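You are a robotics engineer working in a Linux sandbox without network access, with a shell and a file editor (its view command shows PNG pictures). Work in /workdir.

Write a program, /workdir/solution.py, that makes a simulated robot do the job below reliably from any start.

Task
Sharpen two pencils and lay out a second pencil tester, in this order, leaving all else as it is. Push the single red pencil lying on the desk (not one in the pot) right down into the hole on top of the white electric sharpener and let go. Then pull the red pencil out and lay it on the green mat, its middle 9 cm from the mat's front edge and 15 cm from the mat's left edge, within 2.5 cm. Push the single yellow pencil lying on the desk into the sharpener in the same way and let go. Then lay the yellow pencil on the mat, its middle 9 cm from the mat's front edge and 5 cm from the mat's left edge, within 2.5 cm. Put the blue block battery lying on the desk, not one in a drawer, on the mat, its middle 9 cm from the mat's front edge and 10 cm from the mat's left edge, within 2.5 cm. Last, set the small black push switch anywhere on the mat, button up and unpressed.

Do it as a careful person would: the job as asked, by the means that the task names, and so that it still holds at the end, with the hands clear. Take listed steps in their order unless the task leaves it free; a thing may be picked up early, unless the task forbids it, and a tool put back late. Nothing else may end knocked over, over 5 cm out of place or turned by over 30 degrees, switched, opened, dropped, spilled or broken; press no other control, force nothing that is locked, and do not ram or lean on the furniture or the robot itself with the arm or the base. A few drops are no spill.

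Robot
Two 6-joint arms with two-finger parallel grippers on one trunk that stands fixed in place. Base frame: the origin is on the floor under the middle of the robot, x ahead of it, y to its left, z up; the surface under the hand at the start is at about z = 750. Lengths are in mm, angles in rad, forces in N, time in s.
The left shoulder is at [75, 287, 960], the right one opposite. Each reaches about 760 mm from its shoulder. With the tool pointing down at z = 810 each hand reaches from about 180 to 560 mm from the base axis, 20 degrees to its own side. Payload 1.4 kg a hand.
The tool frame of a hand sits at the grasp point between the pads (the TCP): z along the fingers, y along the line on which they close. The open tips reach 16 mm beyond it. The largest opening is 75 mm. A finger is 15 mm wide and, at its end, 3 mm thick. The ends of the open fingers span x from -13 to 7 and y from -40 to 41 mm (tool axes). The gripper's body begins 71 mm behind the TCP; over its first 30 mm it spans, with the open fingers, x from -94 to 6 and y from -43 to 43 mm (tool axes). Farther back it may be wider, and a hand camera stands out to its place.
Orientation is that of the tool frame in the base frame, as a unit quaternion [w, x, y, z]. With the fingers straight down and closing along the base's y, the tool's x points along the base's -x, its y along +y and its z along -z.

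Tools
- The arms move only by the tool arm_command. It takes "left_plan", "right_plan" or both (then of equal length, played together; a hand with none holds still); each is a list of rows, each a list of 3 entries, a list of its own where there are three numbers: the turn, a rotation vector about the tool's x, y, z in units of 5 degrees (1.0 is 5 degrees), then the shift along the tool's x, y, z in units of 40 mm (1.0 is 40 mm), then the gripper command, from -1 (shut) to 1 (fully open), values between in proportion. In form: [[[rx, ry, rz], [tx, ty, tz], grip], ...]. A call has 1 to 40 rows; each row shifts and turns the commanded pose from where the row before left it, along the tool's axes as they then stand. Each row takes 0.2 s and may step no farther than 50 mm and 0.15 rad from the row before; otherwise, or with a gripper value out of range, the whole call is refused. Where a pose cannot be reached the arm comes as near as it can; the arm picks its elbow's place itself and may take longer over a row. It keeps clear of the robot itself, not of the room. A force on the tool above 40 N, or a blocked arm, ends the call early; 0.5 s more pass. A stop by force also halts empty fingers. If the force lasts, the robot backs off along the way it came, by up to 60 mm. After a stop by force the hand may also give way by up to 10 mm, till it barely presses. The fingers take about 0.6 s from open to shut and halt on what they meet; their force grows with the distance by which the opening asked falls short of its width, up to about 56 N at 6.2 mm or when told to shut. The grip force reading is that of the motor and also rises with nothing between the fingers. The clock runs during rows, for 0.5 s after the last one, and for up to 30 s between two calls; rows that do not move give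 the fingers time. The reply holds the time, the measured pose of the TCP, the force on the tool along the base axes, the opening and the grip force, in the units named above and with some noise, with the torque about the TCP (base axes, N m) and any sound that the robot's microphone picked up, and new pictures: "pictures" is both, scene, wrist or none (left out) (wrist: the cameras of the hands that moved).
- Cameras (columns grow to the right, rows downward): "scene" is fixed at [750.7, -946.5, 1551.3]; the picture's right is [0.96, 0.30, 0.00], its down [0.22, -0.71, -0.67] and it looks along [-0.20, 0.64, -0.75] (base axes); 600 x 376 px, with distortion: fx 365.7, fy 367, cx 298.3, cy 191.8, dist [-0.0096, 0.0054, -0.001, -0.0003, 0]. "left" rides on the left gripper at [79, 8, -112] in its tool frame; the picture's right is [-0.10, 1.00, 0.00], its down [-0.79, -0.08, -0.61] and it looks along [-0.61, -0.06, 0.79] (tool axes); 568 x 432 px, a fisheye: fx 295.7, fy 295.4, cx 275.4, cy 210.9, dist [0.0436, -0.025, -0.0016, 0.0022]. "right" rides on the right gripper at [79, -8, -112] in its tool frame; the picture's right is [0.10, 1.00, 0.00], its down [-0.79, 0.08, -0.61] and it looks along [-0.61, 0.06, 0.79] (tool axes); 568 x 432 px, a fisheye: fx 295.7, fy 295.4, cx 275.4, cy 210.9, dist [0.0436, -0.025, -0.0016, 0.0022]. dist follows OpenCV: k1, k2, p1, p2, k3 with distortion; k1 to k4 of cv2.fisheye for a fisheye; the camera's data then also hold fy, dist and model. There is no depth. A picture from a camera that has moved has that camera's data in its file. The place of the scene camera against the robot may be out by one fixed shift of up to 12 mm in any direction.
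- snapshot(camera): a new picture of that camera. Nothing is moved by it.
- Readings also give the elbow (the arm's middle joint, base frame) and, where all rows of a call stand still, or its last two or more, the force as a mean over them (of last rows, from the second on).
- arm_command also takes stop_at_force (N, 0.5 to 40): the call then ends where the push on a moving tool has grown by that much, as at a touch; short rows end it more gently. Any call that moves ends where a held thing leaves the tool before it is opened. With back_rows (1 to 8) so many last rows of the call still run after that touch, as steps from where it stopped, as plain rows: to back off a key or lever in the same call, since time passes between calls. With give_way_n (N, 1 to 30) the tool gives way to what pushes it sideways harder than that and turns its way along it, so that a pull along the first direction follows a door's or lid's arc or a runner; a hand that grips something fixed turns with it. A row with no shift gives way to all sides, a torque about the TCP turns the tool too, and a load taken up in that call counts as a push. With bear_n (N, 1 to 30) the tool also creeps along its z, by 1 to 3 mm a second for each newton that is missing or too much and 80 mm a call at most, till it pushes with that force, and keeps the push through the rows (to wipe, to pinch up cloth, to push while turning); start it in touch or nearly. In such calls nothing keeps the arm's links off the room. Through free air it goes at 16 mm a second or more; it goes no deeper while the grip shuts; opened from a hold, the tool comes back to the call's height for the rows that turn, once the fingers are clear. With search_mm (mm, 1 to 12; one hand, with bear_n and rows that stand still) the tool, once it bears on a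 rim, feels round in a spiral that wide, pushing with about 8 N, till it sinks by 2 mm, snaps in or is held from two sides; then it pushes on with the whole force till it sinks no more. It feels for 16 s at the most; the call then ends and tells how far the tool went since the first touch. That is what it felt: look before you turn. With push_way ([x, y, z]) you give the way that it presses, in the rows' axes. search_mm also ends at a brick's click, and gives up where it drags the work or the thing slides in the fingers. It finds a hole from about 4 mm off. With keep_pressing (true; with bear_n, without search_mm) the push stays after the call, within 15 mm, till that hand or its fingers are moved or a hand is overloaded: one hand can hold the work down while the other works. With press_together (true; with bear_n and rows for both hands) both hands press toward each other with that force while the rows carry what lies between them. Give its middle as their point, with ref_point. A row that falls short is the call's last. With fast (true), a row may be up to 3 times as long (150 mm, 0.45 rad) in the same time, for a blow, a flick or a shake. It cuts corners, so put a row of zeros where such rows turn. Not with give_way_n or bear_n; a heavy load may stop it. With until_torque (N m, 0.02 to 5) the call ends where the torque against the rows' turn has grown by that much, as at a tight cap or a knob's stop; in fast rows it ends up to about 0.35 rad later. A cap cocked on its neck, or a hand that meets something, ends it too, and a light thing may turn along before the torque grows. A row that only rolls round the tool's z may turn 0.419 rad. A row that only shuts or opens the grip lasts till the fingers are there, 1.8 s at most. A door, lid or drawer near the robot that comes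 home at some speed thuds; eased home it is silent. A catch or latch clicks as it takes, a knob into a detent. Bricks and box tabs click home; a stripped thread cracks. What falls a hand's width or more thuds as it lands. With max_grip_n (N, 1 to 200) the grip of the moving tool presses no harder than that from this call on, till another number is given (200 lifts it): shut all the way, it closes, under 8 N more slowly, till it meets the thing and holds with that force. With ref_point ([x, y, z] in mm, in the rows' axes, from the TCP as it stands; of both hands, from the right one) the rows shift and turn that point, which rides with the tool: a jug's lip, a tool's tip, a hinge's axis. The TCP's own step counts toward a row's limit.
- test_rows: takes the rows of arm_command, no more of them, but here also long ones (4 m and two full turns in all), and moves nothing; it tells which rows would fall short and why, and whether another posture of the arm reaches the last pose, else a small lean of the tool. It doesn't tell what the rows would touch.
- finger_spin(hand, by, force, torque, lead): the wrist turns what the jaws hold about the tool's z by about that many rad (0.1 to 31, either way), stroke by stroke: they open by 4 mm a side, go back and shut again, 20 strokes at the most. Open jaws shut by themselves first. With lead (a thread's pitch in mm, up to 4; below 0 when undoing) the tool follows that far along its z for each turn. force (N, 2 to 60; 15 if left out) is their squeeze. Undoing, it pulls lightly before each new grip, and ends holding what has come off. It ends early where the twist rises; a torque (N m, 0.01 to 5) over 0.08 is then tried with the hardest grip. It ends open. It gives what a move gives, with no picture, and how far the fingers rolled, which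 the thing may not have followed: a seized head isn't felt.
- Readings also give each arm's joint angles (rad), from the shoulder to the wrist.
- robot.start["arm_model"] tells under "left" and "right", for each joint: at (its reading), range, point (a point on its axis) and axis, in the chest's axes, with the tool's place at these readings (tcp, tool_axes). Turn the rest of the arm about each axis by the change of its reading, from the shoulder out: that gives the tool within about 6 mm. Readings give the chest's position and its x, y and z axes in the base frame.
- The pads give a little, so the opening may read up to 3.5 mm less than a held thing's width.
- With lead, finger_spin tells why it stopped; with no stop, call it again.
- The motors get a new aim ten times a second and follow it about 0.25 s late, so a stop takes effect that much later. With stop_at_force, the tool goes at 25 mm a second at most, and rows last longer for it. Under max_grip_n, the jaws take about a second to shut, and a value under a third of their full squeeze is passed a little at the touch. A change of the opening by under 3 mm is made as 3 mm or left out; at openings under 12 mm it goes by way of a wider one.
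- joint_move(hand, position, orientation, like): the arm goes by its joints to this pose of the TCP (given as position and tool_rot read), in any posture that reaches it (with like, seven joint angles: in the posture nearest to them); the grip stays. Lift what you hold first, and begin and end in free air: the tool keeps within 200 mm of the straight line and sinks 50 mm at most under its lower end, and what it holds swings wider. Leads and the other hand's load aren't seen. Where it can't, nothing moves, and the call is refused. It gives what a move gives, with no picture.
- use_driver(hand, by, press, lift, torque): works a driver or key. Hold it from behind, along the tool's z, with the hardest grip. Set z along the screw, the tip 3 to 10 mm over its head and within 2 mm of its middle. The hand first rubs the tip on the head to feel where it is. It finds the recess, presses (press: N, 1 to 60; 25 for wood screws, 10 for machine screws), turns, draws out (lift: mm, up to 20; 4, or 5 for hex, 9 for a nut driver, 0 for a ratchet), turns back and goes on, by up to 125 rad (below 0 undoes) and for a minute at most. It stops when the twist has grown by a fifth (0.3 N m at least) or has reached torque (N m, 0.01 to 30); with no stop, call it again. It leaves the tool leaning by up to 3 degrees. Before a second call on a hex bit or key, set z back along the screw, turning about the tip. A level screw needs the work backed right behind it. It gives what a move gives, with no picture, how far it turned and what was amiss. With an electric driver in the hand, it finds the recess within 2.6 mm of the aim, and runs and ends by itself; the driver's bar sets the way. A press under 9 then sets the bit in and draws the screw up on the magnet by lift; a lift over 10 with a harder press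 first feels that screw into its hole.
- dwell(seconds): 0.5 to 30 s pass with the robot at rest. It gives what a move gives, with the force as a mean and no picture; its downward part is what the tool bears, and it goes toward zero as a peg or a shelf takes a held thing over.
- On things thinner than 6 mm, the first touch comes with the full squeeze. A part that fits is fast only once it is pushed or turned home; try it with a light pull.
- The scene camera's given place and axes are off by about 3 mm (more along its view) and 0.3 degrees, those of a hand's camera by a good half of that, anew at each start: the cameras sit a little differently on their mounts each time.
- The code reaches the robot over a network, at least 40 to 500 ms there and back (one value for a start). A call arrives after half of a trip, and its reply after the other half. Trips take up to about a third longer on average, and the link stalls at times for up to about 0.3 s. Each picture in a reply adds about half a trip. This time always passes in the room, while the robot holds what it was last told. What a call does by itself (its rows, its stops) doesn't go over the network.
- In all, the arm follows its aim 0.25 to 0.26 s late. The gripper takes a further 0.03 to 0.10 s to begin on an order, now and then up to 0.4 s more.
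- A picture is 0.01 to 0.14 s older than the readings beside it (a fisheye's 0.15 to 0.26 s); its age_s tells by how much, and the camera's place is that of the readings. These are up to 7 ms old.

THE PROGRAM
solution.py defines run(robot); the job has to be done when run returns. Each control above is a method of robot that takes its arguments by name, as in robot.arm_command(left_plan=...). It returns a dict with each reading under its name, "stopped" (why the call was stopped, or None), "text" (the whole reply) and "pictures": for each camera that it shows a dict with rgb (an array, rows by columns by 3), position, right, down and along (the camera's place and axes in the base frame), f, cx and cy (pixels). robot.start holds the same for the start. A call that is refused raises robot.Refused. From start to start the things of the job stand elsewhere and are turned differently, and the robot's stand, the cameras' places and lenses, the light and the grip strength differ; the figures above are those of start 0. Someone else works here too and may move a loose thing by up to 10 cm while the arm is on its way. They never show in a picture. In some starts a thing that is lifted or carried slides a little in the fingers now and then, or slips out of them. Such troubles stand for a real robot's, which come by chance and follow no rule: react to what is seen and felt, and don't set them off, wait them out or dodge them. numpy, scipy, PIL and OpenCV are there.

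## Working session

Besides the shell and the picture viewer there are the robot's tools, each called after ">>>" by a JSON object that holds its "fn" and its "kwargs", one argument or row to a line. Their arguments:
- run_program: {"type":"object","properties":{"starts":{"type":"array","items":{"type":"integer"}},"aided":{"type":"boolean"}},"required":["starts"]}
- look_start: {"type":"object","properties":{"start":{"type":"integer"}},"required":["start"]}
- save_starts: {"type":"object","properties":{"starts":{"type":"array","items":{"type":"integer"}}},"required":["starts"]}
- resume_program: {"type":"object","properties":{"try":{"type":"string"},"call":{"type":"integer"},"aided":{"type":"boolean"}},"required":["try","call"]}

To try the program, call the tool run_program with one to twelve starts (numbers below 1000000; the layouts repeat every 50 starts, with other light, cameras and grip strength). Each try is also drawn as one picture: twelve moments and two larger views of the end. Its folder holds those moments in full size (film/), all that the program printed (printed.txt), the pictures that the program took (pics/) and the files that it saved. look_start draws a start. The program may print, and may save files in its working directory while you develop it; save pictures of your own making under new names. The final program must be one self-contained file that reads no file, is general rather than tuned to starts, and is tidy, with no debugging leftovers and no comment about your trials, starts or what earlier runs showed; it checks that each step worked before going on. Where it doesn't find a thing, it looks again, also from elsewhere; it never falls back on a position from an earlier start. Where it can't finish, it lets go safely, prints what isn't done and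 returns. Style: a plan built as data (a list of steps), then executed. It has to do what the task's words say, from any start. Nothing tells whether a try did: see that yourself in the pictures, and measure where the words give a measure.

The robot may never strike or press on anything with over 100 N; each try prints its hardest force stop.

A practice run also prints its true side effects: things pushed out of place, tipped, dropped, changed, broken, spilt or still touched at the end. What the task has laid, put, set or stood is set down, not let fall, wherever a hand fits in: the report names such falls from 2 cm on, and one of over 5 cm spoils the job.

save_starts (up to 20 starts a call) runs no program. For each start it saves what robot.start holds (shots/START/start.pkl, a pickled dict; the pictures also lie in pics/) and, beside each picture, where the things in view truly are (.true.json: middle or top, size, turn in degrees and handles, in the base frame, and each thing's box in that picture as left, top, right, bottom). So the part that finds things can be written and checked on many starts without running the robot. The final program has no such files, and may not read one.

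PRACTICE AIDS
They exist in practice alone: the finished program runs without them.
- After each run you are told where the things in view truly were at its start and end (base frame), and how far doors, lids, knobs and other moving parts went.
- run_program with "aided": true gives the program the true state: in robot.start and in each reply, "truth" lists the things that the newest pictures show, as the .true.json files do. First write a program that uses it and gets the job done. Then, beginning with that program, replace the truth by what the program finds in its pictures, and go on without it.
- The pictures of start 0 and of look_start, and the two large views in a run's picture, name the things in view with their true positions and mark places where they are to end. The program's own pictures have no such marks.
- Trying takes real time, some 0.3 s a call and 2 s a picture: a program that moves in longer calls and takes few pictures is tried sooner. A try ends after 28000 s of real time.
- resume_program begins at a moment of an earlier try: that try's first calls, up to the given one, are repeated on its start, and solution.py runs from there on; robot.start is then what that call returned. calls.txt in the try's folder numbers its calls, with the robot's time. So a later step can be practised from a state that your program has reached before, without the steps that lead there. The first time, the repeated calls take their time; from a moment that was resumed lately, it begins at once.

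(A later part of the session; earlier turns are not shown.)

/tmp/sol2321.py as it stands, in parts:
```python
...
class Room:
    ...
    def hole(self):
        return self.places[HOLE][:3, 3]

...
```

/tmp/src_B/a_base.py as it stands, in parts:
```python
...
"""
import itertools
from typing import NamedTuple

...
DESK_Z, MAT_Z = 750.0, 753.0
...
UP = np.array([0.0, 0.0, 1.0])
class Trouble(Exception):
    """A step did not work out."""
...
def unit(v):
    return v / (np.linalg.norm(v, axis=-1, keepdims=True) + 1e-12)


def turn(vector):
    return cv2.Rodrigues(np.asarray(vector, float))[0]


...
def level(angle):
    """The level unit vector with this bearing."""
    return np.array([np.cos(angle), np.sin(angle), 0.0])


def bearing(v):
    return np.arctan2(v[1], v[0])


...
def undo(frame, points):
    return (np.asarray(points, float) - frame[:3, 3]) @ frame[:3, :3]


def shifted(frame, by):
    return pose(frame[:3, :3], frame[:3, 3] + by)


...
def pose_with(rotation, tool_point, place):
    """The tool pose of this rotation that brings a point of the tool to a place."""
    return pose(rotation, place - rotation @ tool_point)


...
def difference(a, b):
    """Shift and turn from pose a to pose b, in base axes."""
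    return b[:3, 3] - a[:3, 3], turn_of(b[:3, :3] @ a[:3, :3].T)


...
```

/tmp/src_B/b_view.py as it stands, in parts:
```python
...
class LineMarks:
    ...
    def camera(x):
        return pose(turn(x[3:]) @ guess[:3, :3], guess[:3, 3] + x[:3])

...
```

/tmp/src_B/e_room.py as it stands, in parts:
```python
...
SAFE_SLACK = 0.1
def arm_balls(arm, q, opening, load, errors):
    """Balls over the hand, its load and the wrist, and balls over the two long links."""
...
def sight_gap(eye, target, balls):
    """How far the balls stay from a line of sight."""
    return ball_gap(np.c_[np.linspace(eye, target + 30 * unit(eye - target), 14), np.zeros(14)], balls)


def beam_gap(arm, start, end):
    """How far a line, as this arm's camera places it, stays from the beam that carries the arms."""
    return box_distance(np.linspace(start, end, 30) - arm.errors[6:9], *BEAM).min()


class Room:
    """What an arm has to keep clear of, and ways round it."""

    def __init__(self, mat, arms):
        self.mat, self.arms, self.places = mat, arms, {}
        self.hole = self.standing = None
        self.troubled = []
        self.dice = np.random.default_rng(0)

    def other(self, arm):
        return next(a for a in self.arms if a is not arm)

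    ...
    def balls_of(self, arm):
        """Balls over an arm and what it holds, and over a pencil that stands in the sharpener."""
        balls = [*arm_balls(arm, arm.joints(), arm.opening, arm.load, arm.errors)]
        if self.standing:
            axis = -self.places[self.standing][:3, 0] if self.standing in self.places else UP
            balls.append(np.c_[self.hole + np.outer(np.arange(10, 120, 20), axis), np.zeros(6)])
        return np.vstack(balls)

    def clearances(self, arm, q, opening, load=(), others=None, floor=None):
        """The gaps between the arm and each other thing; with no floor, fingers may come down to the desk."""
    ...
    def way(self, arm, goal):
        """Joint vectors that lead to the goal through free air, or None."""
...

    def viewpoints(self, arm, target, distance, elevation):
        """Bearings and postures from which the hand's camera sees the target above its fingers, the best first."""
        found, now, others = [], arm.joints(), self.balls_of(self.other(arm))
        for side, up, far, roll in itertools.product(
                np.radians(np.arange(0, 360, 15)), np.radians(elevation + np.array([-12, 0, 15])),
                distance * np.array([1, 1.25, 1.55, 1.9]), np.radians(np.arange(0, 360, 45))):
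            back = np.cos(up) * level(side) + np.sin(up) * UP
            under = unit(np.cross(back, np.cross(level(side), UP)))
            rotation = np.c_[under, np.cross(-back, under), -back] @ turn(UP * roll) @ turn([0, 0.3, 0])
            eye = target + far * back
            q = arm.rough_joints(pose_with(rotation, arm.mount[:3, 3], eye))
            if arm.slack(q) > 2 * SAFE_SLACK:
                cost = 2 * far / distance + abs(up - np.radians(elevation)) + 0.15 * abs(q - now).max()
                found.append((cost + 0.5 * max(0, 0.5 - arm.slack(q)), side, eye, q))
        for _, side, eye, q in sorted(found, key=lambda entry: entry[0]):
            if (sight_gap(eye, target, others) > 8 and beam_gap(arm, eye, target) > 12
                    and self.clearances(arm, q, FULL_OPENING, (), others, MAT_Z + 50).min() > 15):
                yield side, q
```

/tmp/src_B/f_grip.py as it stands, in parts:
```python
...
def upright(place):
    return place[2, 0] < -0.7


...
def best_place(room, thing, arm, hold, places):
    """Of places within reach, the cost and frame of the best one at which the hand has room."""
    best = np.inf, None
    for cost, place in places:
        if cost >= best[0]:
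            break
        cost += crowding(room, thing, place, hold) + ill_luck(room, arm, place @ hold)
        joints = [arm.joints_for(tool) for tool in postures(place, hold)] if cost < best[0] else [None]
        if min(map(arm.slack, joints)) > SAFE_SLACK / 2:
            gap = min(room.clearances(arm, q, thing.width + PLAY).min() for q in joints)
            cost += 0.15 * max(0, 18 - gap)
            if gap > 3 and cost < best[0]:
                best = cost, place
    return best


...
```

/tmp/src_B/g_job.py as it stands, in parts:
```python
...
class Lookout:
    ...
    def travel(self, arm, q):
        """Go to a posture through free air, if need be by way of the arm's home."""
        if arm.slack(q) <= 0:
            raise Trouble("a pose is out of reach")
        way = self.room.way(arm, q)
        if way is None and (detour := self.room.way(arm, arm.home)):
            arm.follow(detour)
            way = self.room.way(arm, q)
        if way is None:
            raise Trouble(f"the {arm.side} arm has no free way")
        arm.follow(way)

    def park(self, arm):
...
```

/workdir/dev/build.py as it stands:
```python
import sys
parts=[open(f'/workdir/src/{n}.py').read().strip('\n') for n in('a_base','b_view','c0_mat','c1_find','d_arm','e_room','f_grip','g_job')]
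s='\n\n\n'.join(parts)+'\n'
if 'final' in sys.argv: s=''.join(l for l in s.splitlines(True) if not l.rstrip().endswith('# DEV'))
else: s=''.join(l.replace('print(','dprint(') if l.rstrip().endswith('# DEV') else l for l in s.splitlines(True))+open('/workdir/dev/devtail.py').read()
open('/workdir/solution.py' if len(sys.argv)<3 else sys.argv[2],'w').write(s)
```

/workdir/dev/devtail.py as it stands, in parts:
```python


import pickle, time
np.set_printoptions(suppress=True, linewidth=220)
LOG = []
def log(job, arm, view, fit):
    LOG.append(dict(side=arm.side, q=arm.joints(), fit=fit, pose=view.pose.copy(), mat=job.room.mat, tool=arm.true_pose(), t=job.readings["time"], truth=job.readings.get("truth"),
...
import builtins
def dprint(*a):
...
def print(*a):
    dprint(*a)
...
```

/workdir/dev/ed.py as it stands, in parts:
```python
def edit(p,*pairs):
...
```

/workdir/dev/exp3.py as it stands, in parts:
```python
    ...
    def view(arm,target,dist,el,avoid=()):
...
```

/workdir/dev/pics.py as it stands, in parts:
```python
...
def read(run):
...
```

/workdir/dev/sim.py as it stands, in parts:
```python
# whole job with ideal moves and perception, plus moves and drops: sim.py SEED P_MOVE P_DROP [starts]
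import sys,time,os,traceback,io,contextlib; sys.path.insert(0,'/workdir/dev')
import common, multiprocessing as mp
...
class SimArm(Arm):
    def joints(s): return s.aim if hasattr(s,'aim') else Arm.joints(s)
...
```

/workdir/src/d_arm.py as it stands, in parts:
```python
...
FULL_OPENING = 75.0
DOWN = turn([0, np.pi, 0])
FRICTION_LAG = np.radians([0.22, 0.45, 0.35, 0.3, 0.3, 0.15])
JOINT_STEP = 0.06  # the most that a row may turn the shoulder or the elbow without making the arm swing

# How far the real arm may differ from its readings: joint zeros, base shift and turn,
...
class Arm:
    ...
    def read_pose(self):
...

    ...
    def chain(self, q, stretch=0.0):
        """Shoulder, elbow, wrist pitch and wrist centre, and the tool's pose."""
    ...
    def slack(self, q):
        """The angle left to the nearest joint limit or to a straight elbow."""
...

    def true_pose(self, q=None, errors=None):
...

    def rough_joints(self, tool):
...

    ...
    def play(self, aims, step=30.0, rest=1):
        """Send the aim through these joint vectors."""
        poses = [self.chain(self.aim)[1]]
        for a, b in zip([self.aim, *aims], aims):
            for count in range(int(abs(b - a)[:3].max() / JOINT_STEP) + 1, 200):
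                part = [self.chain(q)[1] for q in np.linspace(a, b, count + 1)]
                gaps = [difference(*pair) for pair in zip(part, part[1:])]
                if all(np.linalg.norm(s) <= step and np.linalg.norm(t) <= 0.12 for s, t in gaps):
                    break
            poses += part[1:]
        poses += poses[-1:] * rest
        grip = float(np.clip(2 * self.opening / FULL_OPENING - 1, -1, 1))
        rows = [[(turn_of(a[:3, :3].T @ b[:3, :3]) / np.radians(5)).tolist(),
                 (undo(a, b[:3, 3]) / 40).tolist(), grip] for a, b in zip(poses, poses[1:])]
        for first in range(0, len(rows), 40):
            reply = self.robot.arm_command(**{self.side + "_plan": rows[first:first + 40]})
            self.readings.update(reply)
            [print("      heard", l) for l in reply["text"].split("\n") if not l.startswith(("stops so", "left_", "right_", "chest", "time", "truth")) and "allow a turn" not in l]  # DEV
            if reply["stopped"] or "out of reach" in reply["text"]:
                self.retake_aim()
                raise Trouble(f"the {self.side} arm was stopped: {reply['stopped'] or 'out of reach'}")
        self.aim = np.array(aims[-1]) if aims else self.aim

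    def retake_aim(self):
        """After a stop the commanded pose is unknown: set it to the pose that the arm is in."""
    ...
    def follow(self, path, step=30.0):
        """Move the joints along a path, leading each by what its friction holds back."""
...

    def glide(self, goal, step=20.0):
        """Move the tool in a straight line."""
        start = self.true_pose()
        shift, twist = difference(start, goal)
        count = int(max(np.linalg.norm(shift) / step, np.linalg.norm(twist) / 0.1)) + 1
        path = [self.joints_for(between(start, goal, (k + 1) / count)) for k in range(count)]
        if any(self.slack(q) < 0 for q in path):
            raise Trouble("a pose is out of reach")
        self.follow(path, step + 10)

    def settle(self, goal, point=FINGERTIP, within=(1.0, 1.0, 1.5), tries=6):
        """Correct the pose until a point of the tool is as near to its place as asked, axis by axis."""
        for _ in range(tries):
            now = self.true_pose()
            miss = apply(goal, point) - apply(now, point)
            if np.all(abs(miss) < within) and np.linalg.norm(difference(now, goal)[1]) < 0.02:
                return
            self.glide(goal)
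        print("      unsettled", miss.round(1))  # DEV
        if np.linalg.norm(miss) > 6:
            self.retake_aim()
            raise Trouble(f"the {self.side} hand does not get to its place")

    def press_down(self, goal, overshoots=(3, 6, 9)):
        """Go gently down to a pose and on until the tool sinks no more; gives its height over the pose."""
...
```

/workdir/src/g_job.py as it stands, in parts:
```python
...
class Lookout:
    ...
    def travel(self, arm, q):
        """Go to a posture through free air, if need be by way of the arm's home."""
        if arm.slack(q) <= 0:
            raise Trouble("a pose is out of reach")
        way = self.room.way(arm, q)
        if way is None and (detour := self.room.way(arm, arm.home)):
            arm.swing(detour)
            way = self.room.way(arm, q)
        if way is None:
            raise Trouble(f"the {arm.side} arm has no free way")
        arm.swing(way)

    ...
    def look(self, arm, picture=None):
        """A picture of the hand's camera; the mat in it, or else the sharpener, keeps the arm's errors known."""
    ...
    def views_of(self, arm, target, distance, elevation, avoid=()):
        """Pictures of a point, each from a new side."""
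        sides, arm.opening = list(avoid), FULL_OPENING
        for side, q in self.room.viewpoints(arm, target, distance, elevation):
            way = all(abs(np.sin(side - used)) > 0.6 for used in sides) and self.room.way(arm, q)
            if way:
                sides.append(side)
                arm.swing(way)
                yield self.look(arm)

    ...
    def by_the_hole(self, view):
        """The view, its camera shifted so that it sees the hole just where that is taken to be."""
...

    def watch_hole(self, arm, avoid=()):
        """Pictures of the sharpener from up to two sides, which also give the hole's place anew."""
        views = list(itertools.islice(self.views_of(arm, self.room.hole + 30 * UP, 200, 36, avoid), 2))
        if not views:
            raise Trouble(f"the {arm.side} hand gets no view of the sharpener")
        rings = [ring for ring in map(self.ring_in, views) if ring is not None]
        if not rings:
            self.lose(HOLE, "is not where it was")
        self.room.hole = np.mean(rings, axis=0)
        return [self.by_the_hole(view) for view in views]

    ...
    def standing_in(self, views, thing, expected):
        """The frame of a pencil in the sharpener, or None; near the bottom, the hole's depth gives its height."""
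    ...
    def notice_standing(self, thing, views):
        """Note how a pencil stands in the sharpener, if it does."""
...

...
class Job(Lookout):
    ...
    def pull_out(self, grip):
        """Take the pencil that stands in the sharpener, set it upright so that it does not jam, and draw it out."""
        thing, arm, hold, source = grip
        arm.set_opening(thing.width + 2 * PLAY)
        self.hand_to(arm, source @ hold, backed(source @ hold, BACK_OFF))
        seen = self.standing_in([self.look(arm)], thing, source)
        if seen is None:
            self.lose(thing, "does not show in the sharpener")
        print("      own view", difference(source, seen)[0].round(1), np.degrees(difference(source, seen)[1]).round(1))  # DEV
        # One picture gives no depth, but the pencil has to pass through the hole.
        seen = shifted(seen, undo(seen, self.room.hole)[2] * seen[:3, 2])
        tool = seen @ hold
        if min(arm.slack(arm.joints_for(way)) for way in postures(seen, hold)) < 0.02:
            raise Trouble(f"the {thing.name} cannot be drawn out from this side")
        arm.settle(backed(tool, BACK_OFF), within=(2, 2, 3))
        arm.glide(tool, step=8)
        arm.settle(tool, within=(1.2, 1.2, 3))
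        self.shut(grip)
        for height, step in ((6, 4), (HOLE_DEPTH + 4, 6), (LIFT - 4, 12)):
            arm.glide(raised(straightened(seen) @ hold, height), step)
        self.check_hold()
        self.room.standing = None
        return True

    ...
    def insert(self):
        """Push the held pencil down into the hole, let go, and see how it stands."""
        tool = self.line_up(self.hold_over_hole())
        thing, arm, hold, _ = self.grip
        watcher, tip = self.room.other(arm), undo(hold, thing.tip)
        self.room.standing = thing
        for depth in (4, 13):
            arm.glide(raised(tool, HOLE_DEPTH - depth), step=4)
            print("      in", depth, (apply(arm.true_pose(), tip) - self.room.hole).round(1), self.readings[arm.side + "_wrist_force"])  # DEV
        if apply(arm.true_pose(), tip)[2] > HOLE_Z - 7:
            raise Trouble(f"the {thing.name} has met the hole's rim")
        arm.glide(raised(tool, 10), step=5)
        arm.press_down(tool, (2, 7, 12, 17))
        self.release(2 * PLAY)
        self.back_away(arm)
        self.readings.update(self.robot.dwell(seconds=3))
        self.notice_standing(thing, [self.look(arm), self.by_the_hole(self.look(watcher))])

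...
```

```bash
cd /workdir; cp /tmp/src_B/*.py src/; cat > /tmp/e1.py <<'E'
import sys; sys.path.insert(0,'/workdir/dev')
from ed import edit
edit('src/d_arm.py',
('''        for a, b in zip([self.aim, *aims], aims):
            for count in range(1, 200):
''','''        for a, b in zip([self.aim, *aims], aims):
            for count in range(int(abs(b - a)[:3].max() / JOINT_STEP) + 1, 200):
'''),
('''FRICTION_LAG = np.radians([0.22, 0.45, 0.35, 0.3, 0.3, 0.15])
''','''FRICTION_LAG = np.radians([0.22, 0.45, 0.35, 0.3, 0.3, 0.15])
JOINT_STEP = 0.06  # the most that a row may turn the shoulder or the elbow without making the arm swing
'''),
('''    def glide(self, goal, step=20.0):''','''    def sweep(self, way):
        """Follow a way through free air; ending far from the aim shows that the commanded pose has drifted."""
        self.follow(way)
        print("      off", self.side, np.linalg.norm(difference(self.read_pose(), self.chain(self.aim)[1])[0]).round(1))  # DEV
        if np.linalg.norm(difference(self.read_pose(), self.chain(self.aim)[1])[0]) > 10:
            self.retake_aim()
            self.follow(way[-1:])

    def glide(self, goal, step=20.0):'''),
('''                return
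            self.glide(goal)
''','''                return
            self.glide(goal)
        print("      unsettled", miss.round(1))  # DEV
        if np.linalg.norm(miss) > 6:
            self.retake_aim()
            raise Trouble(f"the {self.side} hand does not get to its place")
'''))
edit('src/g_job.py',
('''            arm.follow(detour)''','''            arm.sweep(detour)'''),
('''            raise Trouble(f"the {arm.side} arm has no free way")
        arm.follow(way)''','''            raise Trouble(f"the {arm.side} arm has no free way")
        arm.sweep(way)'''),
('''                arm.follow(way)
                yield''','''                arm.sweep(way)
                yield'''),
('''        seen = self.standing_in([self.look(arm)], thing, source)
        if seen is None:
''','''        view = self.by_the_hole(self.look(arm))
        seen = self.standing_in([view], thing, source)
        if seen is None:
'''),
('''        # One picture gives no depth, but the pencil has to pass through the hole.
        seen = shifted(seen, undo(seen, self.room.hole)[2] * seen[:3, 2])
''','''        # One picture gives no depth, but the pencil has to pass through the hole. The arm is as far off as its camera.
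        seen = shifted(seen, undo(seen, self.room.hole)[2] * seen[:3, 2])
        seen = shifted(seen, difference(view.pose, arm.true_pose() @ arm.mount)[0])
'''),
('''        self.notice_standing(thing, [self.look(arm), self.by_the_hole(self.look(watcher))])''',
 '''        self.notice_standing(thing, [self.by_the_hole(self.look(either)) for either in self.room.arms])'''),
('''        watcher, tip = self.room.other(arm), undo(hold, thing.tip)
''','''        tip = undo(hold, thing.tip)
'''))
E
python3 /tmp/e1.py; sed -i 's/for either in self.room.arms/for either in self.arms/' src/g_job.py; grep -n "Trouble\|grip " runs/035_start5709/dev.txt | cut -c1-150; sed -n 1,60p dev/sim.py
```

```text
26:    grip red pencil left cost 6.94 z [ 0.14  0.   -0.99] x 1.0 along -11.0 [  37.   16.  145.   17.   97. -100.]
40:Trouble: the right hand gets no view of the sharpener
44:Trouble: the right hand gets no view of the sharpener
48:Trouble: the right hand gets no view of the sharpener
52:Trouble: the right hand gets no view of the sharpener
56:Trouble: the right hand gets no view of the sharpener
60:Trouble: the right hand gets no view of the sharpener
68:Trouble: the red pencil has to be taken anew
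70:    grip red pencil left cost 6.03 z [ 0.14  0.   -0.99] x 1.0 along -43.0 [  5.  45.  94.  44.  97. -72.]
86:Trouble: the sharpener's hole is not where it was
94:Trouble: the right hand gets no view of the sharpener
98:Trouble: the right hand gets no view of the sharpener
102:Trouble: the right hand gets no view of the sharpener
110:Trouble: the red pencil has to be taken anew
112:    grip red pencil left cost 3.12 z [ 0.28  0.   -0.96] x -1.0 along -11.0 [ -8.  40. 100.  42. 105.  96.]
153:    grip red pencil left cost 1.93 z [ 0.41  0.   -0.91] x -0.9 along -11.0 [-83.  31. 126.  52.  24.  56.]
168:    grip yellow pencil left cost 4.4 z [ 0.28  0.   -0.96] x 1.0 along -5.0 [-11.  27. 132.  34.  80.  31.]
209:    grip yellow pencil left cost 2.02 z [ 0.41  0.   -0.91] x -0.9 along -5.0 [-84.  30. 127.  52.  25.  55.]
224:    grip block battery left cost 0.24 z [ 0.  0. -1.] x -1.0 along 0.0 [  7.  33. 115.  32.  89.  52.]
246:    grip push switch left cost 1.52 z [-0.14  0.   -0.99] x -1.0 along 0.0 [ 48.  34. 115.  37.  83.  37.]
# whole job with ideal moves and perception, plus moves and drops: sim.py SEED P_MOVE P_DROP [starts]
import sys,time,os,traceback,io,contextlib; sys.path.insert(0,'/workdir/dev')
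import common, multiprocessing as mp
os.system('python3 /workdir/dev/build.py final /tmp/sim%d.py'%os.getpid()); exec(open('/tmp/sim%d.py'%os.getpid()).read())
cv2.setNumThreads(1); np.set_printoptions(suppress=True,linewidth=250,precision=1)
seed=int(sys.argv[1]); PM=float(sys.argv[2]); PD=float(sys.argv[3]); W={}
def true_of(name):
    h=W['held']
    return h[1].true_pose()@h[2] if h and h[0]==name else W[name]
def visible(view,p):
    px=view.project(p); return 20<px[0]<548 and 15<px[1]<(400 if abs(px[0]-284)>170 else 290) and np.linalg.norm(p-view.pose[:3,3])<480
def locate(view,thing,plane,reach,spread=0):
    if thing is HOLE: f=pose(plane[:3,:3],W['hole'])
    else:
        f=true_of(thing.name)
        if f[2,3]>775: return .1,plane
        f=raised(shifted(f,-thing.pencil*CONE/2*f[:3,0]),thing.level-thing.height/2)
    return (1.,f) if abs(undo(plane,f[:3,3])[:2]).max()<reach and visible(view,f[:3,3]) else (.1,plane)
def cone_evidence(view,thing,frame): return .3
def triangulate(views,thing,expected,sides=2):
    f=true_of(thing.name)
    if np.linalg.norm(f[:3,3]-expected[:3,3])>40 or len(views)<sides: return None
    return frame_along(f[:3,0],expected[:3,2],f[:3,3])
def shades(view,grid,cell):
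    m=undo(W['M'],grid); bare=box_distance(m[...,:2],[105,-270],[290,-205])>0
    for t in LOOSE: c=np.array([t.length,t.width])/2; bare&=box_distance(undo(true_of(t.name),grid)[...,:2],-c,c)>0
    return dict(bare=bare*1.)
def flat(t,p,yaw):
    x,y,_=undo(W['M'],p); return pose(turn(UP*yaw),[p[0],p[1],(753 if 0<x<450 and -600<y<0 else 750)+t.height/2])
def free(t,f):
    pts=apply(f,np.linspace(-t.tip,t.tip,15))
    if np.linalg.norm(pts[:,:2]-W['hole'][:2],axis=1).min()<55 or f[0,3]<(160 if t is SWITCH else 200) or pts[:,0].min()<(140 if t is SWITCH else 170): return False
    return all(box_distance(undo(true_of(o.name),pts),-np.array([o.length,o.width,o.height])/2,np.array([o.length,o.width,o.height])/2).min()>t.width/2+1 for o in LOOSE if o is not t)
def scatter(t,f,far,twist,rng):
    for k in range(400):
        g=flat(t,f[:3,3]+level(rng.random()*6.3)*far*rng.random()*(1+k/50),bearing(f[:3,0])+rng.normal()*twist)
        if free(t,g): return g
class SimArm(Arm):
    def joints(s): return s.aim if hasattr(s,'aim') else Arm.joints(s)
    def width(s):
        h=W.get('held'); return h[3] if h and h[1] is s else getattr(s,'opening',75)
    def play(s,aims,step=0,rest=0):
        h=W['held']; rng=W['rng']; W['n']+=1
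        if aims: s.aim=np.array(aims[-1])
        if h and h[1] is s:
            t=[t for t in LOOSE if t.name==h[0]][0]; f=true_of(h[0]); drop=f[2,3]>800 and W['drops'] and rng.random()<.04
            if s.opening>h[3] or drop:
                W['held']=None
                if upright(f) and np.linalg.norm((apply(f,t.tip)-W['hole'])[:2])<4 and apply(f,t.tip)[2]<845: W[h[0]]=frame_along(-UP,level(0),W['hole']+(t.length/2-37)*UP); W['sharp'].append(h[0][0])
                elif f[2,3]>775: W[h[0]]=scatter(t,f,50,2 if upright(f) else .3,rng); W['ev'].append('drop %s %s'%(h[0][:3],undo(W['M'],W[h[0]][:3,3])[:2].round())); W['drops']-=1
                else: W[h[0]]=flat(t,f[:3,3],bearing(f[:3,0]))
        elif s.opening==0 and not aims:
            for t in LOOSE:
                c=np.array([t.length,t.width,t.height])/2
                if box_distance(undo(W[t.name],apply(s.true_pose(),[0,0,12])),-c,c)<4+3*(t is SWITCH): W['held']=(t.name,s,np.linalg.inv(s.true_pose())@W[t.name],t.width-.5)
        elif aims and W['moves']:
            for t in LOOSE:
                d=np.linalg.norm(apply(s.true_pose(),FINGERTIP)-W[t.name][:3,3])
                if s.opening<70 and 40<d<100 and W[t.name][2,3]<775 and rng.random()<.3 and undo(W['M'],W[t.name][:3,3])[0]<0:
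                    W[t.name]=scatter(t,W[t.name],100,.25,rng); W['moves']-=1; W['ev'].append('move %s %s'%(t.name[:3],W[t.name][:2,3].round())); break
```

```bash
cd /workdir; cat > /tmp/e2.py <<'E'
import sys; sys.path.insert(0,'/workdir/dev')
from ed import edit
s=open('src/e_room.py').read()
i=s.index('    def viewpoints(')
s=s[:i]+'''    def viewpoints(self, arm, target, distance, elevation, others):
        """Bearings and postures from which a camera sees the target past the other balls, the best first."""
        now, found = arm.joints(), camera_postures(arm, tuple(np.round(target)), distance, elevation)
        for _, side, eye, q in sorted(found, key=lambda entry: entry[0] + 0.15 * abs(entry[3] - now).max()):
            if (sight_gap(eye, target, others) > 8 and beam_gap(arm, eye, target) > 12
                    and self.clearances(arm, q, FULL_OPENING, (), others, MAT_Z + 50).min() > 15):
                yield side, q

    def hole_sight(self):
        """The point, distance and elevation for a view of the sharpener's hole."""
        return self.hole + 30 * UP, 200, 36

    def can_be_watched(self, arm, joints):
        """Whether the other hand sees the hole past an arm in these postures, and from another side than that does."""
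        balls = np.vstack([part for q in joints for part in arm_balls(arm, q, 0, (), arm.errors)])
        own = bearing((arm.true_pose(joints[0]) @ arm.mount)[:3, 3] - self.hole)
        return any(crosswise(side, own) for side, _ in self.viewpoints(self.other(arm), *self.hole_sight(), balls))
'''
s=s.replace('''class Room:
''','''def crosswise(side, other_side):
    """Whether views from two bearings differ enough to give depth."""
    return abs(np.sin(side - other_side)) > 0.6


@functools.lru_cache
def camera_postures(arm, target, distance, elevation):
    """Costs, bearings, places and postures of a hand's camera that has the target in view above its fingers."""
    found = []
    for side, up, far, roll in itertools.product(
            np.radians(np.arange(0, 360, 15)), np.radians(elevation + np.array([-12, 0, 15])),
            distance * np.array([1, 1.25, 1.55, 1.9]), np.radians(np.arange(0, 360, 45))):
        back = np.cos(up) * level(side) + np.sin(up) * UP
        under = unit(np.cross(back, np.cross(level(side), UP)))
        rotation = np.c_[under, np.cross(-back, under), -back] @ turn(UP * roll) @ turn([0, 0.3, 0])
        eye = target + far * back
        q = arm.rough_joints(pose_with(rotation, arm.mount[:3, 3], eye))
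        if arm.slack(q) > 2 * SAFE_SLACK:
            cost = 2 * far / distance + abs(up - np.radians(elevation)) + 0.5 * max(0, 0.5 - arm.slack(q))
            found.append((cost, side, eye, q))
    return found


class Room:
''')
open('src/e_room.py','w').write(s)
edit('src/a_base.py',('import itertools\n','import functools\nimport itertools\n'))
edit('src/f_grip.py',('''            if gap > 3 and cost < best[0]:
                best = cost, place
''','''            going_in = upright(place) and not room.standing
            if gap > 3 and cost < best[0] and (not going_in or room.can_be_watched(arm, joints[1::2])):
                best = cost, place
'''))
edit('src/g_job.py',('''        for side, q in self.room.viewpoints(arm, target, distance, elevation):
            way = all(abs(np.sin(side - used)) > 0.6 for used in sides) and self.room.way(arm, q)
''','''        for side, q in self.room.viewpoints(arm, target, distance, elevation, self.room.balls_of(self.room.other(arm))):
            way = all(crosswise(side, used) for used in sides) and self.room.way(arm, q)
'''),
('''self.views_of(arm, self.room.hole + 30 * UP, 200, 36, avoid), 2))''','''self.views_of(arm, *self.room.hole_sight(), avoid), 2))'''))
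E
python3 /tmp/e2.py; python3 dev/build.py; awk 'length>120 && !/# DEV/ {print FILENAME": "FNR}' src/*.py; sed -n 60,100p dev/sim.py; nproc
```

```text
                    W[t.name]=scatter(t,W[t.name],100,.25,rng); W['moves']-=1; W['ev'].append('move %s %s'%(t.name[:3],W[t.name][:2,3].round())); break
    def follow(s,path,step=0): s.play(path)
    def press_down(s,goal,overshoots=()): s.glide(goal); return 0
Arm0=Arm
class R:
    class Refused(Exception): pass
    def dwell(s,seconds): return {}
class SimJob(Job):
    def __init__(s,r):
        Job0.__init__(s,r); s.arms=[SimArm(r,a.side,s.readings) for a in s.arms]; rng=W['rng']
        for a in s.arms:
            a.errors[3:6]=rng.normal(size=3)*.04; q0=a.joints()
            a.errors[:3]=least_squares(lambda x:(a.true_pose(q0,np.r_[x,a.errors[3:]])-a.chain(q0)[1])[:3,3],np.zeros(3)).x; a.errors[6:9]=rng.normal(size=3)*4
    def hand_to(s,arm,tool,waiting):
        W.setdefault('slack',[]).append(min(arm.slack(arm.joints_for(t)) for t in (tool,waiting,backed(tool,35)))); Job0.hand_to(s,arm,tool,waiting)
    def find_the_mat(s): s.room=Room(W['M'],s.arms)
    def look(s,arm,picture=None):
        v=View.__new__(View); v.__dict__.update(W['v'].__dict__); v.pose=arm.true_pose()@arm.mount; arm.sightings.append(0); W['looks']+=1; return v
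Job0=Job; Job=SimJob
def one(s):
    rng=np.random.default_rng(seed*100+s); r=R(); r.start=common.load(s); T=common.truth(s); a=np.radians(T['mat']['yaw']+90)
    W.clear(); W.update(rng=rng,held=None,n=0,looks=0,ev=[],sharp=[],moves=int(rng.random()<PM),drops=int(rng.random()<PD),v=View(r.start['pictures']['left']),hole=np.r_[T['hole']['top'][:2],847.],
        M=pose(turn(UP*a),np.r_[T['mat']['centre'][:2],753]-225*level(a)+300*level(a+np.pi/2)))
    for k,t in dict(red=RED,yellow=YELLOW,battery=BATTERY,switch=SWITCH).items(): W[t.name]=flat(t,np.array(T[k]['centre']),np.radians(T[k]['yaw']+90*(k=='battery')))
    out=io.StringIO(); t0=time.time()
    with contextlib.redirect_stdout(out):
        try: run(r)
        except Exception: print('CRASH',traceback.format_exc()[-600:].replace('\n',' / '))
    at={t:undo(W['M'],true_of(t.name)[:3,3]) for t in LOOSE}
    ok=all(np.hypot(at[t][0]-90,at[t][1]+y)<20 for t,y in((RED,150),(BATTERY,100),(YELLOW,50))) and at[SWITCH][0]>0 and at[SWITCH][1]<0 and set(W['sharp'])=={'r','y'} and not W['held']
    tr=[l.replace('Trouble: the ','') for l in out.getvalue().split('\n') if l and not l.startswith('Done')]
    return ok,s,'%s %d looks %d %.0fs %s | %s'%('ok' if ok else 'FAIL',s,W['looks'],time.time()-t0,W['ev'],'; '.join('%dx %s'%(tr.count(l),l[:400 if l.startswith('CRASH') else 70]) for l in dict.fromkeys(tr))),len(tr),W.get('slack',[1])
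if __name__=='__main__':
    S=list(map(int,sys.argv[4:])) or range(50); n=0
    with mp.Pool(2) as p:
        A=[]
        for ok,s,txt,k,sl in p.imap(one,S):
            A.append((s,round(min(sl),2),len(sl)))
            n+=ok
            if not ok or k>(PM>0)+(PD>0) or len(S)<8: print(txt,flush=True)
    print(n,'of',len(S)); print(' '.join('%d:%.2f/%d'%a for a in sorted(A,key=lambda a:a[1])))
2
```

```bash
cd /workdir; time python3 dev/sim.py 1 0 0 2>&1 | cut -c1-600; python3 dev/build.py
```

```text
FAIL 0 looks 0 0s [] | 1x CRASH Traceback (most recent call last): /   File "/workdir/dev/sim.py", line 86, in one /     try: run(r) /          ~~~^^^ /   File "<string>", line 1611, in run /   File "<string>", line 1587, in attempt /   File "<string>", line 1053, in survey /   File "<string>", line 1019, in park /   File "<string>", line 1013, in travel /   File "<string>", line 641, in sweep /   File "<string>", line 611
FAIL 1 looks 0 0s [] | 1x CRASH Traceback (most recent call last): /   File "/workdir/dev/sim.py", line 86, in one /     try: run(r) /          ~~~^^^ /   File "<string>", line 1611, in run /   File "<string>", line 1587, in attempt /   File "<string>", line 1053, in survey /   File "<string>", line 1019, in park /   File "<string>", line 1013, in travel /   File "<string>", line 641, in sweep /   File "<string>", line 611
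FAIL 2 looks 0 0s [] | 1x CRASH Traceback (most recent call last): /   File "/workdir/dev/sim.py", line 86, in one /     try: run(r) /          ~~~^^^ /   File "<string>", line 1611, in run /   File "<string>", line 1587, in attempt /   File "<string>", line 1053, in survey /   File "<string>", line 1019, in park /   File "<string>", line 1013, in travel /   File "<string>", line 641, in sweep /   File "<string>", line 611
FAIL 3 looks 0 0s [] | 1x CRASH Traceback (most recent call last): /   File "/workdir/dev/sim.py", line 86, in one /     try: run(r) /          ~~~^^^ /   File "<string>", line 1611, in run /   File "<string>", line 1587, in attempt /   File "<string>", line 1053, in survey /   File "<string>", line 1019, in park /   File "<string>", line 1013, in travel /   File "<string>", line 641, in sweep /   File "<string>", line 611
FAIL 4 looks 0 0s [] | 1x CRASH Traceback (most recent call last): /   File "/workdir/dev/sim.py", line 86, in one /     try: run(r) /          ~~~^^^ /   File "<string>", line 1611, in run /   File "<string>", line 1587, in attempt /   File "<string>", line 1053, in survey /   File "<string>", line 1019, in park /   File "<string>", line 1013, in travel /   File "<string>", line 641, in sweep /   File "<string>", line 611
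FAIL 5 looks 0 0s [] | 1x CRASH Traceback (most recent call last): /   File "/workdir/dev/sim.py", line 86, in one /     try: run(r) /          ~~~^^^ /   File "<string>", line 1611, in run /   File "<string>", line 1587, in attempt /   File "<string>", line 1053, in survey /   File "<string>", line 1019, in park /   File "<string>", line 1013, in travel /   File "<string>", line 641, in sweep /   File "<string>", line 611
FAIL 6 looks 0 0s [] | 1x CRASH Traceback (most recent call last): /   File "/workdir/dev/sim.py", line 86, in one /     try: run(r) /          ~~~^^^ /   File "<string>", line 1611, in run /   File "<string>", line 1587, in attempt /   File "<string>", line 1053, in survey /   File "<string>", line 1019, in park /   File "<string>", line 1013, in travel /   File "<string>", line 641, in sweep /   File "<string>", line 611
FAIL 7 looks 0 0s [] | 1x CRASH Traceback (most recent call last): /   File "/workdir/dev/sim.py", line 86, in one /     try: run(r) /          ~~~^^^ /   File "<string>", line 1611, in run /   File "<string>", line 1587, in attempt /   File "<string>", line 1053, in survey /   File "<string>", line 1019, in park /   File "<string>", line 1013, in travel /   File "<string>", line 641, in sweep /   File "<string>", line 611
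FAIL 8 looks 0 0s [] | 1x CRASH Traceback (most recent call last): /   File "/workdir/dev/sim.py", line 86, in one /     try: run(r) /          ~~~^^^ /   File "<string>", line 1611, in run /   File "<string>", line 1587, in attempt /   File "<string>", line 1053, in survey /   File "<string>", line 1019, in park /   File "<string>", line 1013, in travel /   File "<string>", line 641, in sweep /   File "<string>", line 611
FAIL 9 looks 0 0s [] | 1x CRASH Traceback (most recent call last): /   File "/workdir/dev/sim.py", line 86, in one /     try: run(r) /          ~~~^^^ /   File "<string>", line 1611, in run /   File "<string>", line 1587, in attempt /   File "<string>", line 1053, in survey /   File "<string>", line 1019, in park /   File "<string>", line 1013, in travel /   File "<string>", line 641, in sweep /   File "<string>", line 611
FAIL 10 looks 0 0s [] | 1x CRASH Traceback (most recent call last): /   File "/workdir/dev/sim.py", line 86, in one /     try: run(r) /          ~~~^^^ /   File "<string>", line 1611, in run /   File "<string>", line 1587, in attempt /   File "<string>", line 1053, in survey /   File "<string>", line 1019, in park /   File "<string>", line 1013, in travel /   File "<string>", line 641, in sweep /   File "<string>", line 611
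FAIL 11 looks 0 0s [] | 1x CRASH Traceback (most recent call last): /   File "/workdir/dev/sim.py", line 86, in one /     try: run(r) /          ~~~^^^ /   File "<string>", line 1611, in run /   File "<string>", line 1587, in attempt /   File "<string>", line 1053, in survey /   File "<string>", line 1019, in park /   File "<string>", line 1013, in travel /   File "<string>", line 641, in sweep /   File "<string>", line 611
FAIL 12 looks 0 0s [] | 1x CRASH Traceback (most recent call last): /   File "/workdir/dev/sim.py", line 86, in one /     try: run(r) /          ~~~^^^ /   File "<string>", line 1611, in run /   File "<string>", line 1587, in attempt /   File "<string>", line 1053, in survey /   File "<string>", line 1019, in park /   File "<string>", line 1013, in travel /   File "<string>", line 641, in sweep /   File "<string>", line 611
FAIL 13 looks 0 0s [] | 1x CRASH Traceback (most recent call last): /   File "/workdir/dev/sim.py", line 86, in one /     try: run(r) /          ~~~^^^ /   File "<string>", line 1611, in run /   File "<string>", line 1587, in attempt /   File "<string>", line 1053, in survey /   File "<string>", line 1019, in park /   File "<string>", line 1013, in travel /   File "<string>", line 641, in sweep /   File "<string>", line 611
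FAIL 14 looks 0 0s [] | 1x CRASH Traceback (most recent call last): /   File "/workdir/dev/sim.py", line 86, in one /     try: run(r) /          ~~~^^^ /   File "<string>", line 1611, in run /   File "<string>", line 1587, in attempt /   File "<string>", line 1053, in survey /   File "<string>", line 1019, in park /   File "<string>", line 1013, in travel /   File "<string>", line 641, in sweep /   File "<string>", line 611
FAIL 15 looks 0 0s [] | 1x CRASH Traceback (most recent call last): /   File "/workdir/dev/sim.py", line 86, in one /     try: run(r) /          ~~~^^^ /   File "<string>", line 1611, in run /   File "<string>", line 1587, in attempt /   File "<string>", line 1053, in survey /   File "<string>", line 1019, in park /   File "<string>", line 1013, in travel /   File "<string>", line 641, in sweep /   File "<string>", line 611
FAIL 16 looks 0 0s [] | 1x CRASH Traceback (most recent call last): /   File "/workdir/dev/sim.py", line 86, in one /     try: run(r) /          ~~~^^^ /   File "<string>", line 1611, in run /   File "<string>", line 1587, in attempt /   File "<string>", line 1053, in survey /   File "<string>", line 1019, in park /   File "<string>", line 1013, in travel /   File "<string>", line 641, in sweep /   File "<string>", line 611
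FAIL 17 looks 0 0s [] | 1x CRASH Traceback (most recent call last): /   File "/workdir/dev/sim.py", line 86, in one /     try: run(r) /          ~~~^^^ /   File "<string>", line 1611, in run /   File "<string>", line 1587, in attempt /   File "<string>", line 1053, in survey /   File "<string>", line 1019, in park /   File "<string>", line 1013, in travel /   File "<string>", line 641, in sweep /   File "<string>", line 611
FAIL 18 looks 0 0s [] | 1x CRASH Traceback (most recent call last): /   File "/workdir/dev/sim.py", line 86, in one /     try: run(r) /          ~~~^^^ /   File "<string>", line 1611, in run /   File "<string>", line 1587, in attempt /   File "<string>", line 1053, in survey /   File "<string>", line 1019, in park /   File "<string>", line 1013, in travel /   File "<string>", line 641, in sweep /   File "<string>", line 611
FAIL 19 looks 0 0s [] | 1x CRASH Traceback (most recent call last): /   File "/workdir/dev/sim.py", line 86, in one /     try: run(r) /          ~~~^^^ /   File "<string>", line 1611, in run /   File "<string>", line 1587, in attempt /   File "<string>", line 1053, in survey /   File "<string>", line 1019, in park /   File "<string>", line 1013, in travel /   File "<string>", line 641, in sweep /   File "<string>", line 611
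FAIL 20 looks 0 0s [] | 1x CRASH Traceback (most recent call last): /   File "/workdir/dev/sim.py", line 86, in one /     try: run(r) /          ~~~^^^ /   File "<string>", line 1611, in run /   File "<string>", line 1587, in attempt /   File "<string>", line 1053, in survey /   File "<string>", line 1019, in park /   File "<string>", line 1013, in travel /   File "<string>", line 641, in sweep /   File "<string>", line 611
FAIL 21 looks 0 0s [] | 1x CRASH Traceback (most recent call last): /   File "/workdir/dev/sim.py", line 86, in one /     try: run(r) /          ~~~^^^ /   File "<string>", line 1611, in run /   File "<string>", line 1587, in attempt /   File "<string>", line 1053, in survey /   File "<string>", line 1019, in park /   File "<string>", line 1013, in travel /   File "<string>", line 641, in sweep /   File "<string>", line 611
FAIL 22 looks 0 0s [] | 1x CRASH Traceback (most recent call last): /   File "/workdir/dev/sim.py", line 86, in one /     try: run(r) /          ~~~^^^ /   File "<string>", line 1611, in run /   File "<string>", line 1587, in attempt /   File "<string>", line 1053, in survey /   File "<string>", line 1019, in park /   File "<string>", line 1013, in travel /   File "<string>", line 641, in sweep /   File "<string>", line 611
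FAIL 23 looks 0 0s [] | 1x CRASH Traceback (most recent call last): /   File "/workdir/dev/sim.py", line 86, in one /     try: run(r) /          ~~~^^^ /   File "<string>", line 1611, in run /   File "<string>", line 1587, in attempt /   File "<string>", line 1053, in survey /   File "<string>", line 1019, in park /   File "<string>", line 1013, in travel /   File "<string>", line 641, in sweep /   File "<string>", line 611
FAIL 24 looks 0 0s [] | 1x CRASH Traceback (most recent call last): /   File "/workdir/dev/sim.py", line 86, in one /     try: run(r) /          ~~~^^^ /   File "<string>", line 1611, in run /   File "<string>", line 1587, in attempt /   File "<string>", line 1053, in survey /   File "<string>", line 1019, in park /   File "<string>", line 1013, in travel /   File "<string>", line 641, in sweep /   File "<string>", line 611
FAIL 25 looks 0 0s [] | 1x CRASH Traceback (most recent call last): /   File "/workdir/dev/sim.py", line 86, in one /     try: run(r) /          ~~~^^^ /   File "<string>", line 1611, in run /   File "<string>", line 1587, in attempt /   File "<string>", line 1053, in survey /   File "<string>", line 1019, in park /   File "<string>", line 1013, in travel /   File "<string>", line 641, in sweep /   File "<string>", line 611
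FAIL 26 looks 0 0s [] | 1x CRASH Traceback (most recent call last): /   File "/workdir/dev/sim.py", line 86, in one /     try: run(r) /          ~~~^^^ /   File "<string>", line 1611, in run /   File "<string>", line 1587, in attempt /   File "<string>", line 1053, in survey /   File "<string>", line 1019, in park /   File "<string>", line 1013, in travel /   File "<string>", line 641, in sweep /   File "<string>", line 611
FAIL 27 looks 0 0s [] | 1x CRASH Traceback (most recent call last): /   File "/workdir/dev/sim.py", line 86, in one /     try: run(r) /          ~~~^^^ /   File "<string>", line 1611, in run /   File "<string>", line 1587, in attempt /   File "<string>", line 1053, in survey /   File "<string>", line 1019, in park /   File "<string>", line 1013, in travel /   File "<string>", line 641, in sweep /   File "<string>", line 611
FAIL 28 looks 0 0s [] | 1x CRASH Traceback (most recent call last): /   File "/workdir/dev/sim.py", line 86, in one /     try: run(r) /          ~~~^^^ /   File "<string>", line 1611, in run /   File "<string>", line 1587, in attempt /   File "<string>", line 1053, in survey /   File "<string>", line 1019, in park /   File "<string>", line 1013, in travel /   File "<string>", line 641, in sweep /   File "<string>", line 611
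FAIL 29 looks 0 0s [] | 1x CRASH Traceback (most recent call last): /   File "/workdir/dev/sim.py", line 86, in one /     try: run(r) /          ~~~^^^ /   File "<string>", line 1611, in run /   File "<string>", line 1587, in attempt /   File "<string>", line 1053, in survey /   File "<string>", line 1019, in park /   File "<string>", line 1013, in travel /   File "<string>", line 641, in sweep /   File "<string>", line 611
FAIL 30 looks 0 0s [] | 1x CRASH Traceback (most recent call last): /   File "/workdir/dev/sim.py", line 86, in one /     try: run(r) /          ~~~^^^ /   File "<string>", line 1611, in run /   File "<string>", line 1587, in attempt /   File "<string>", line 1053, in survey /   File "<string>", line 1019, in park /   File "<string>", line 1013, in travel /   File "<string>", line 641, in sweep /   File "<string>", line 611
FAIL 31 looks 0 0s [] | 1x CRASH Traceback (most recent call last): /   File "/workdir/dev/sim.py", line 86, in one /     try: run(r) /          ~~~^^^ /   File "<string>", line 1611, in run /   File "<string>", line 1587, in attempt /   File "<string>", line 1053, in survey /   File "<string>", line 1019, in park /   File "<string>", line 1013, in travel /   File "<string>", line 641, in sweep /   File "<string>", line 611
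FAIL 32 looks 0 0s [] | 1x CRASH Traceback (most recent call last): /   File "/workdir/dev/sim.py", line 86, in one /     try: run(r) /          ~~~^^^ /   File "<string>", line 1611, in run /   File "<string>", line 1587, in attempt /   File "<string>", line 1053, in survey /   File "<string>", line 1019, in park /   File "<string>", line 1013, in travel /   File "<string>", line 641, in sweep /   File "<string>", line 611
FAIL 33 looks 0 0s [] | 1x CRASH Traceback (most recent call last): /   File "/workdir/dev/sim.py", line 86, in one /     try: run(r) /          ~~~^^^ /   File "<string>", line 1611, in run /   File "<string>", line 1587, in attempt /   File "<string>", line 1053, in survey /   File "<string>", line 1019, in park /   File "<string>", line 1013, in travel /   File "<string>", line 641, in sweep /   File "<string>", line 611
FAIL 34 looks 0 0s [] | 1x CRASH Traceback (most recent call last): /   File "/workdir/dev/sim.py", line 86, in one /     try: run(r) /          ~~~^^^ /   File "<string>", line 1611, in run /   File "<string>", line 1587, in attempt /   File "<string>", line 1053, in survey /   File "<string>", line 1019, in park /   File "<string>", line 1013, in travel /   File "<string>", line 641, in sweep /   File "<string>", line 611
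FAIL 35 looks 0 0s [] | 1x CRASH Traceback (most recent call last): /   File "/workdir/dev/sim.py", line 86, in one /     try: run(r) /          ~~~^^^ /   File "<string>", line 1611, in run /   File "<string>", line 1587, in attempt /   File "<string>", line 1053, in survey /   File "<string>", line 1019, in park /   File "<string>", line 1013, in travel /   File "<string>", line 641, in sweep /   File "<string>", line 611
FAIL 36 looks 0 0s [] | 1x CRASH Traceback (most recent call last): /   File "/workdir/dev/sim.py", line 86, in one /     try: run(r) /          ~~~^^^ /   File "<string>", line 1611, in run /   File "<string>", line 1587, in attempt /   File "<string>", line 1053, in survey /   File "<string>", line 1019, in park /   File "<string>", line 1013, in travel /   File "<string>", line 641, in sweep /   File "<string>", line 611
FAIL 37 looks 0 0s [] | 1x CRASH Traceback (most recent call last): /   File "/workdir/dev/sim.py", line 86, in one /     try: run(r) /          ~~~^^^ /   File "<string>", line 1611, in run /   File "<string>", line 1587, in attempt /   File "<string>", line 1053, in survey /   File "<string>", line 1019, in park /   File "<string>", line 1013, in travel /   File "<string>", line 641, in sweep /   File "<string>", line 611
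FAIL 38 looks 0 0s [] | 1x CRASH Traceback (most recent call last): /   File "/workdir/dev/sim.py", line 86, in one /     try: run(r) /          ~~~^^^ /   File "<string>", line 1611, in run /   File "<string>", line 1587, in attempt /   File "<string>", line 1053, in survey /   File "<string>", line 1019, in park /   File "<string>", line 1013, in travel /   File "<string>", line 641, in sweep /   File "<string>", line 611
FAIL 39 looks 0 0s [] | 1x CRASH Traceback (most recent call last): /   File "/workdir/dev/sim.py", line 86, in one /     try: run(r) /          ~~~^^^ /   File "<string>", line 1611, in run /   File "<string>", line 1587, in attempt /   File "<string>", line 1053, in survey /   File "<string>", line 1019, in park /   File "<string>", line 1013, in travel /   File "<string>", line 641, in sweep /   File "<string>", line 611
FAIL 40 looks 0 0s [] | 1x CRASH Traceback (most recent call last): /   File "/workdir/dev/sim.py", line 86, in one /     try: run(r) /          ~~~^^^ /   File "<string>", line 1611, in run /   File "<string>", line 1587, in attempt /   File "<string>", line 1053, in survey /   File "<string>", line 1019, in park /   File "<string>", line 1013, in travel /   File "<string>", line 641, in sweep /   File "<string>", line 611
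FAIL 41 looks 0 0s [] | 1x CRASH Traceback (most recent call last): /   File "/workdir/dev/sim.py", line 86, in one /     try: run(r) /          ~~~^^^ /   File "<string>", line 1611, in run /   File "<string>", line 1587, in attempt /   File "<string>", line 1053, in survey /   File "<string>", line 1019, in park /   File "<string>", line 1013, in travel /   File "<string>", line 641, in sweep /   File "<string>", line 611
FAIL 42 looks 0 0s [] | 1x CRASH Traceback (most recent call last): /   File "/workdir/dev/sim.py", line 86, in one /     try: run(r) /          ~~~^^^ /   File "<string>", line 1611, in run /   File "<string>", line 1587, in attempt /   File "<string>", line 1053, in survey /   File "<string>", line 1019, in park /   File "<string>", line 1013, in travel /   File "<string>", line 641, in sweep /   File "<string>", line 611
FAIL 43 looks 0 0s [] | 1x CRASH Traceback (most recent call last): /   File "/workdir/dev/sim.py", line 86, in one /     try: run(r) /          ~~~^^^ /   File "<string>", line 1611, in run /   File "<string>", line 1587, in attempt /   File "<string>", line 1053, in survey /   File "<string>", line 1019, in park /   File "<string>", line 1013, in travel /   File "<string>", line 641, in sweep /   File "<string>", line 611
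FAIL 44 looks 0 0s [] | 1x CRASH Traceback (most recent call last): /   File "/workdir/dev/sim.py", line 86, in one /     try: run(r) /          ~~~^^^ /   File "<string>", line 1611, in run /   File "<string>", line 1587, in attempt /   File "<string>", line 1053, in survey /   File "<string>", line 1019, in park /   File "<string>", line 1013, in travel /   File "<string>", line 641, in sweep /   File "<string>", line 611
FAIL 45 looks 0 0s [] | 1x CRASH Traceback (most recent call last): /   File "/workdir/dev/sim.py", line 86, in one /     try: run(r) /          ~~~^^^ /   File "<string>", line 1611, in run /   File "<string>", line 1587, in attempt /   File "<string>", line 1053, in survey /   File "<string>", line 1019, in park /   File "<string>", line 1013, in travel /   File "<string>", line 641, in sweep /   File "<string>", line 611
FAIL 46 looks 0 0s [] | 1x CRASH Traceback (most recent call last): /   File "/workdir/dev/sim.py", line 86, in one /     try: run(r) /          ~~~^^^ /   File "<string>", line 1611, in run /   File "<string>", line 1587, in attempt /   File "<string>", line 1053, in survey /   File "<string>", line 1019, in park /   File "<string>", line 1013, in travel /   File "<string>", line 641, in sweep /   File "<string>", line 611
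FAIL 47 looks 0 0s [] | 1x CRASH Traceback (most recent call last): /   File "/workdir/dev/sim.py", line 86, in one /     try: run(r) /          ~~~^^^ /   File "<string>", line 1611, in run /   File "<string>", line 1587, in attempt /   File "<string>", line 1053, in survey /   File "<string>", line 1019, in park /   File "<string>", line 1013, in travel /   File "<string>", line 641, in sweep /   File "<string>", line 611
FAIL 48 looks 0 0s [] | 1x CRASH Traceback (most recent call last): /   File "/workdir/dev/sim.py", line 86, in one /     try: run(r) /          ~~~^^^ /   File "<string>", line 1611, in run /   File "<string>", line 1587, in attempt /   File "<string>", line 1053, in survey /   File "<string>", line 1019, in park /   File "<string>", line 1013, in travel /   File "<string>", line 641, in sweep /   File "<string>", line 611
FAIL 49 looks 0 0s [] | 1x CRASH Traceback (most recent call last): /   File "/workdir/dev/sim.py", line 86, in one /     try: run(r) /          ~~~^^^ /   File "<string>", line 1611, in run /   File "<string>", line 1587, in attempt /   File "<string>", line 1053, in survey /   File "<string>", line 1019, in park /   File "<string>", line 1013, in travel /   File "<string>", line 641, in sweep /   File "<string>", line 611
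0 of 50
0:1.00/1 1:1.00/1 2:1.00/1 3:1.00/1 4:1.00/1 5:1.00/1 6:1.00/1 7:1.00/1 8:1.00/1 9:1.00/1 10:1.00/1 11:1.00/1 12:1.00/1 13:1.00/1 14:1.00/1 15:1.00/1 16:1.00/1 17:1.00/1 18:1.00/1 19:1.00/1 20:1.00/1 21:1.00/1 22:1.00/1 23:1.00/1 24:1.00/1 25:1.00/1 26:1.00/1 27:1.00/1 28:1.00/1 29:1.00/1 30:1.00/1 31:1.00/1 32:1.00/1 33:1.00/1 34:1.00/1 35:1.00/1 36:1.00/1 37:1.00/1 38:1.00/1 39:1.00/1 40:1.00/1 41:1.00/1 42:1.00/1 43:1.00/1 44:1.00/1 45:1.00/1 46:1.00/1 47:1.00/1 48:1.00/1 49:1.00/1
real	0m3.596s
user	0m5.320s
sys	0m0.964s
```

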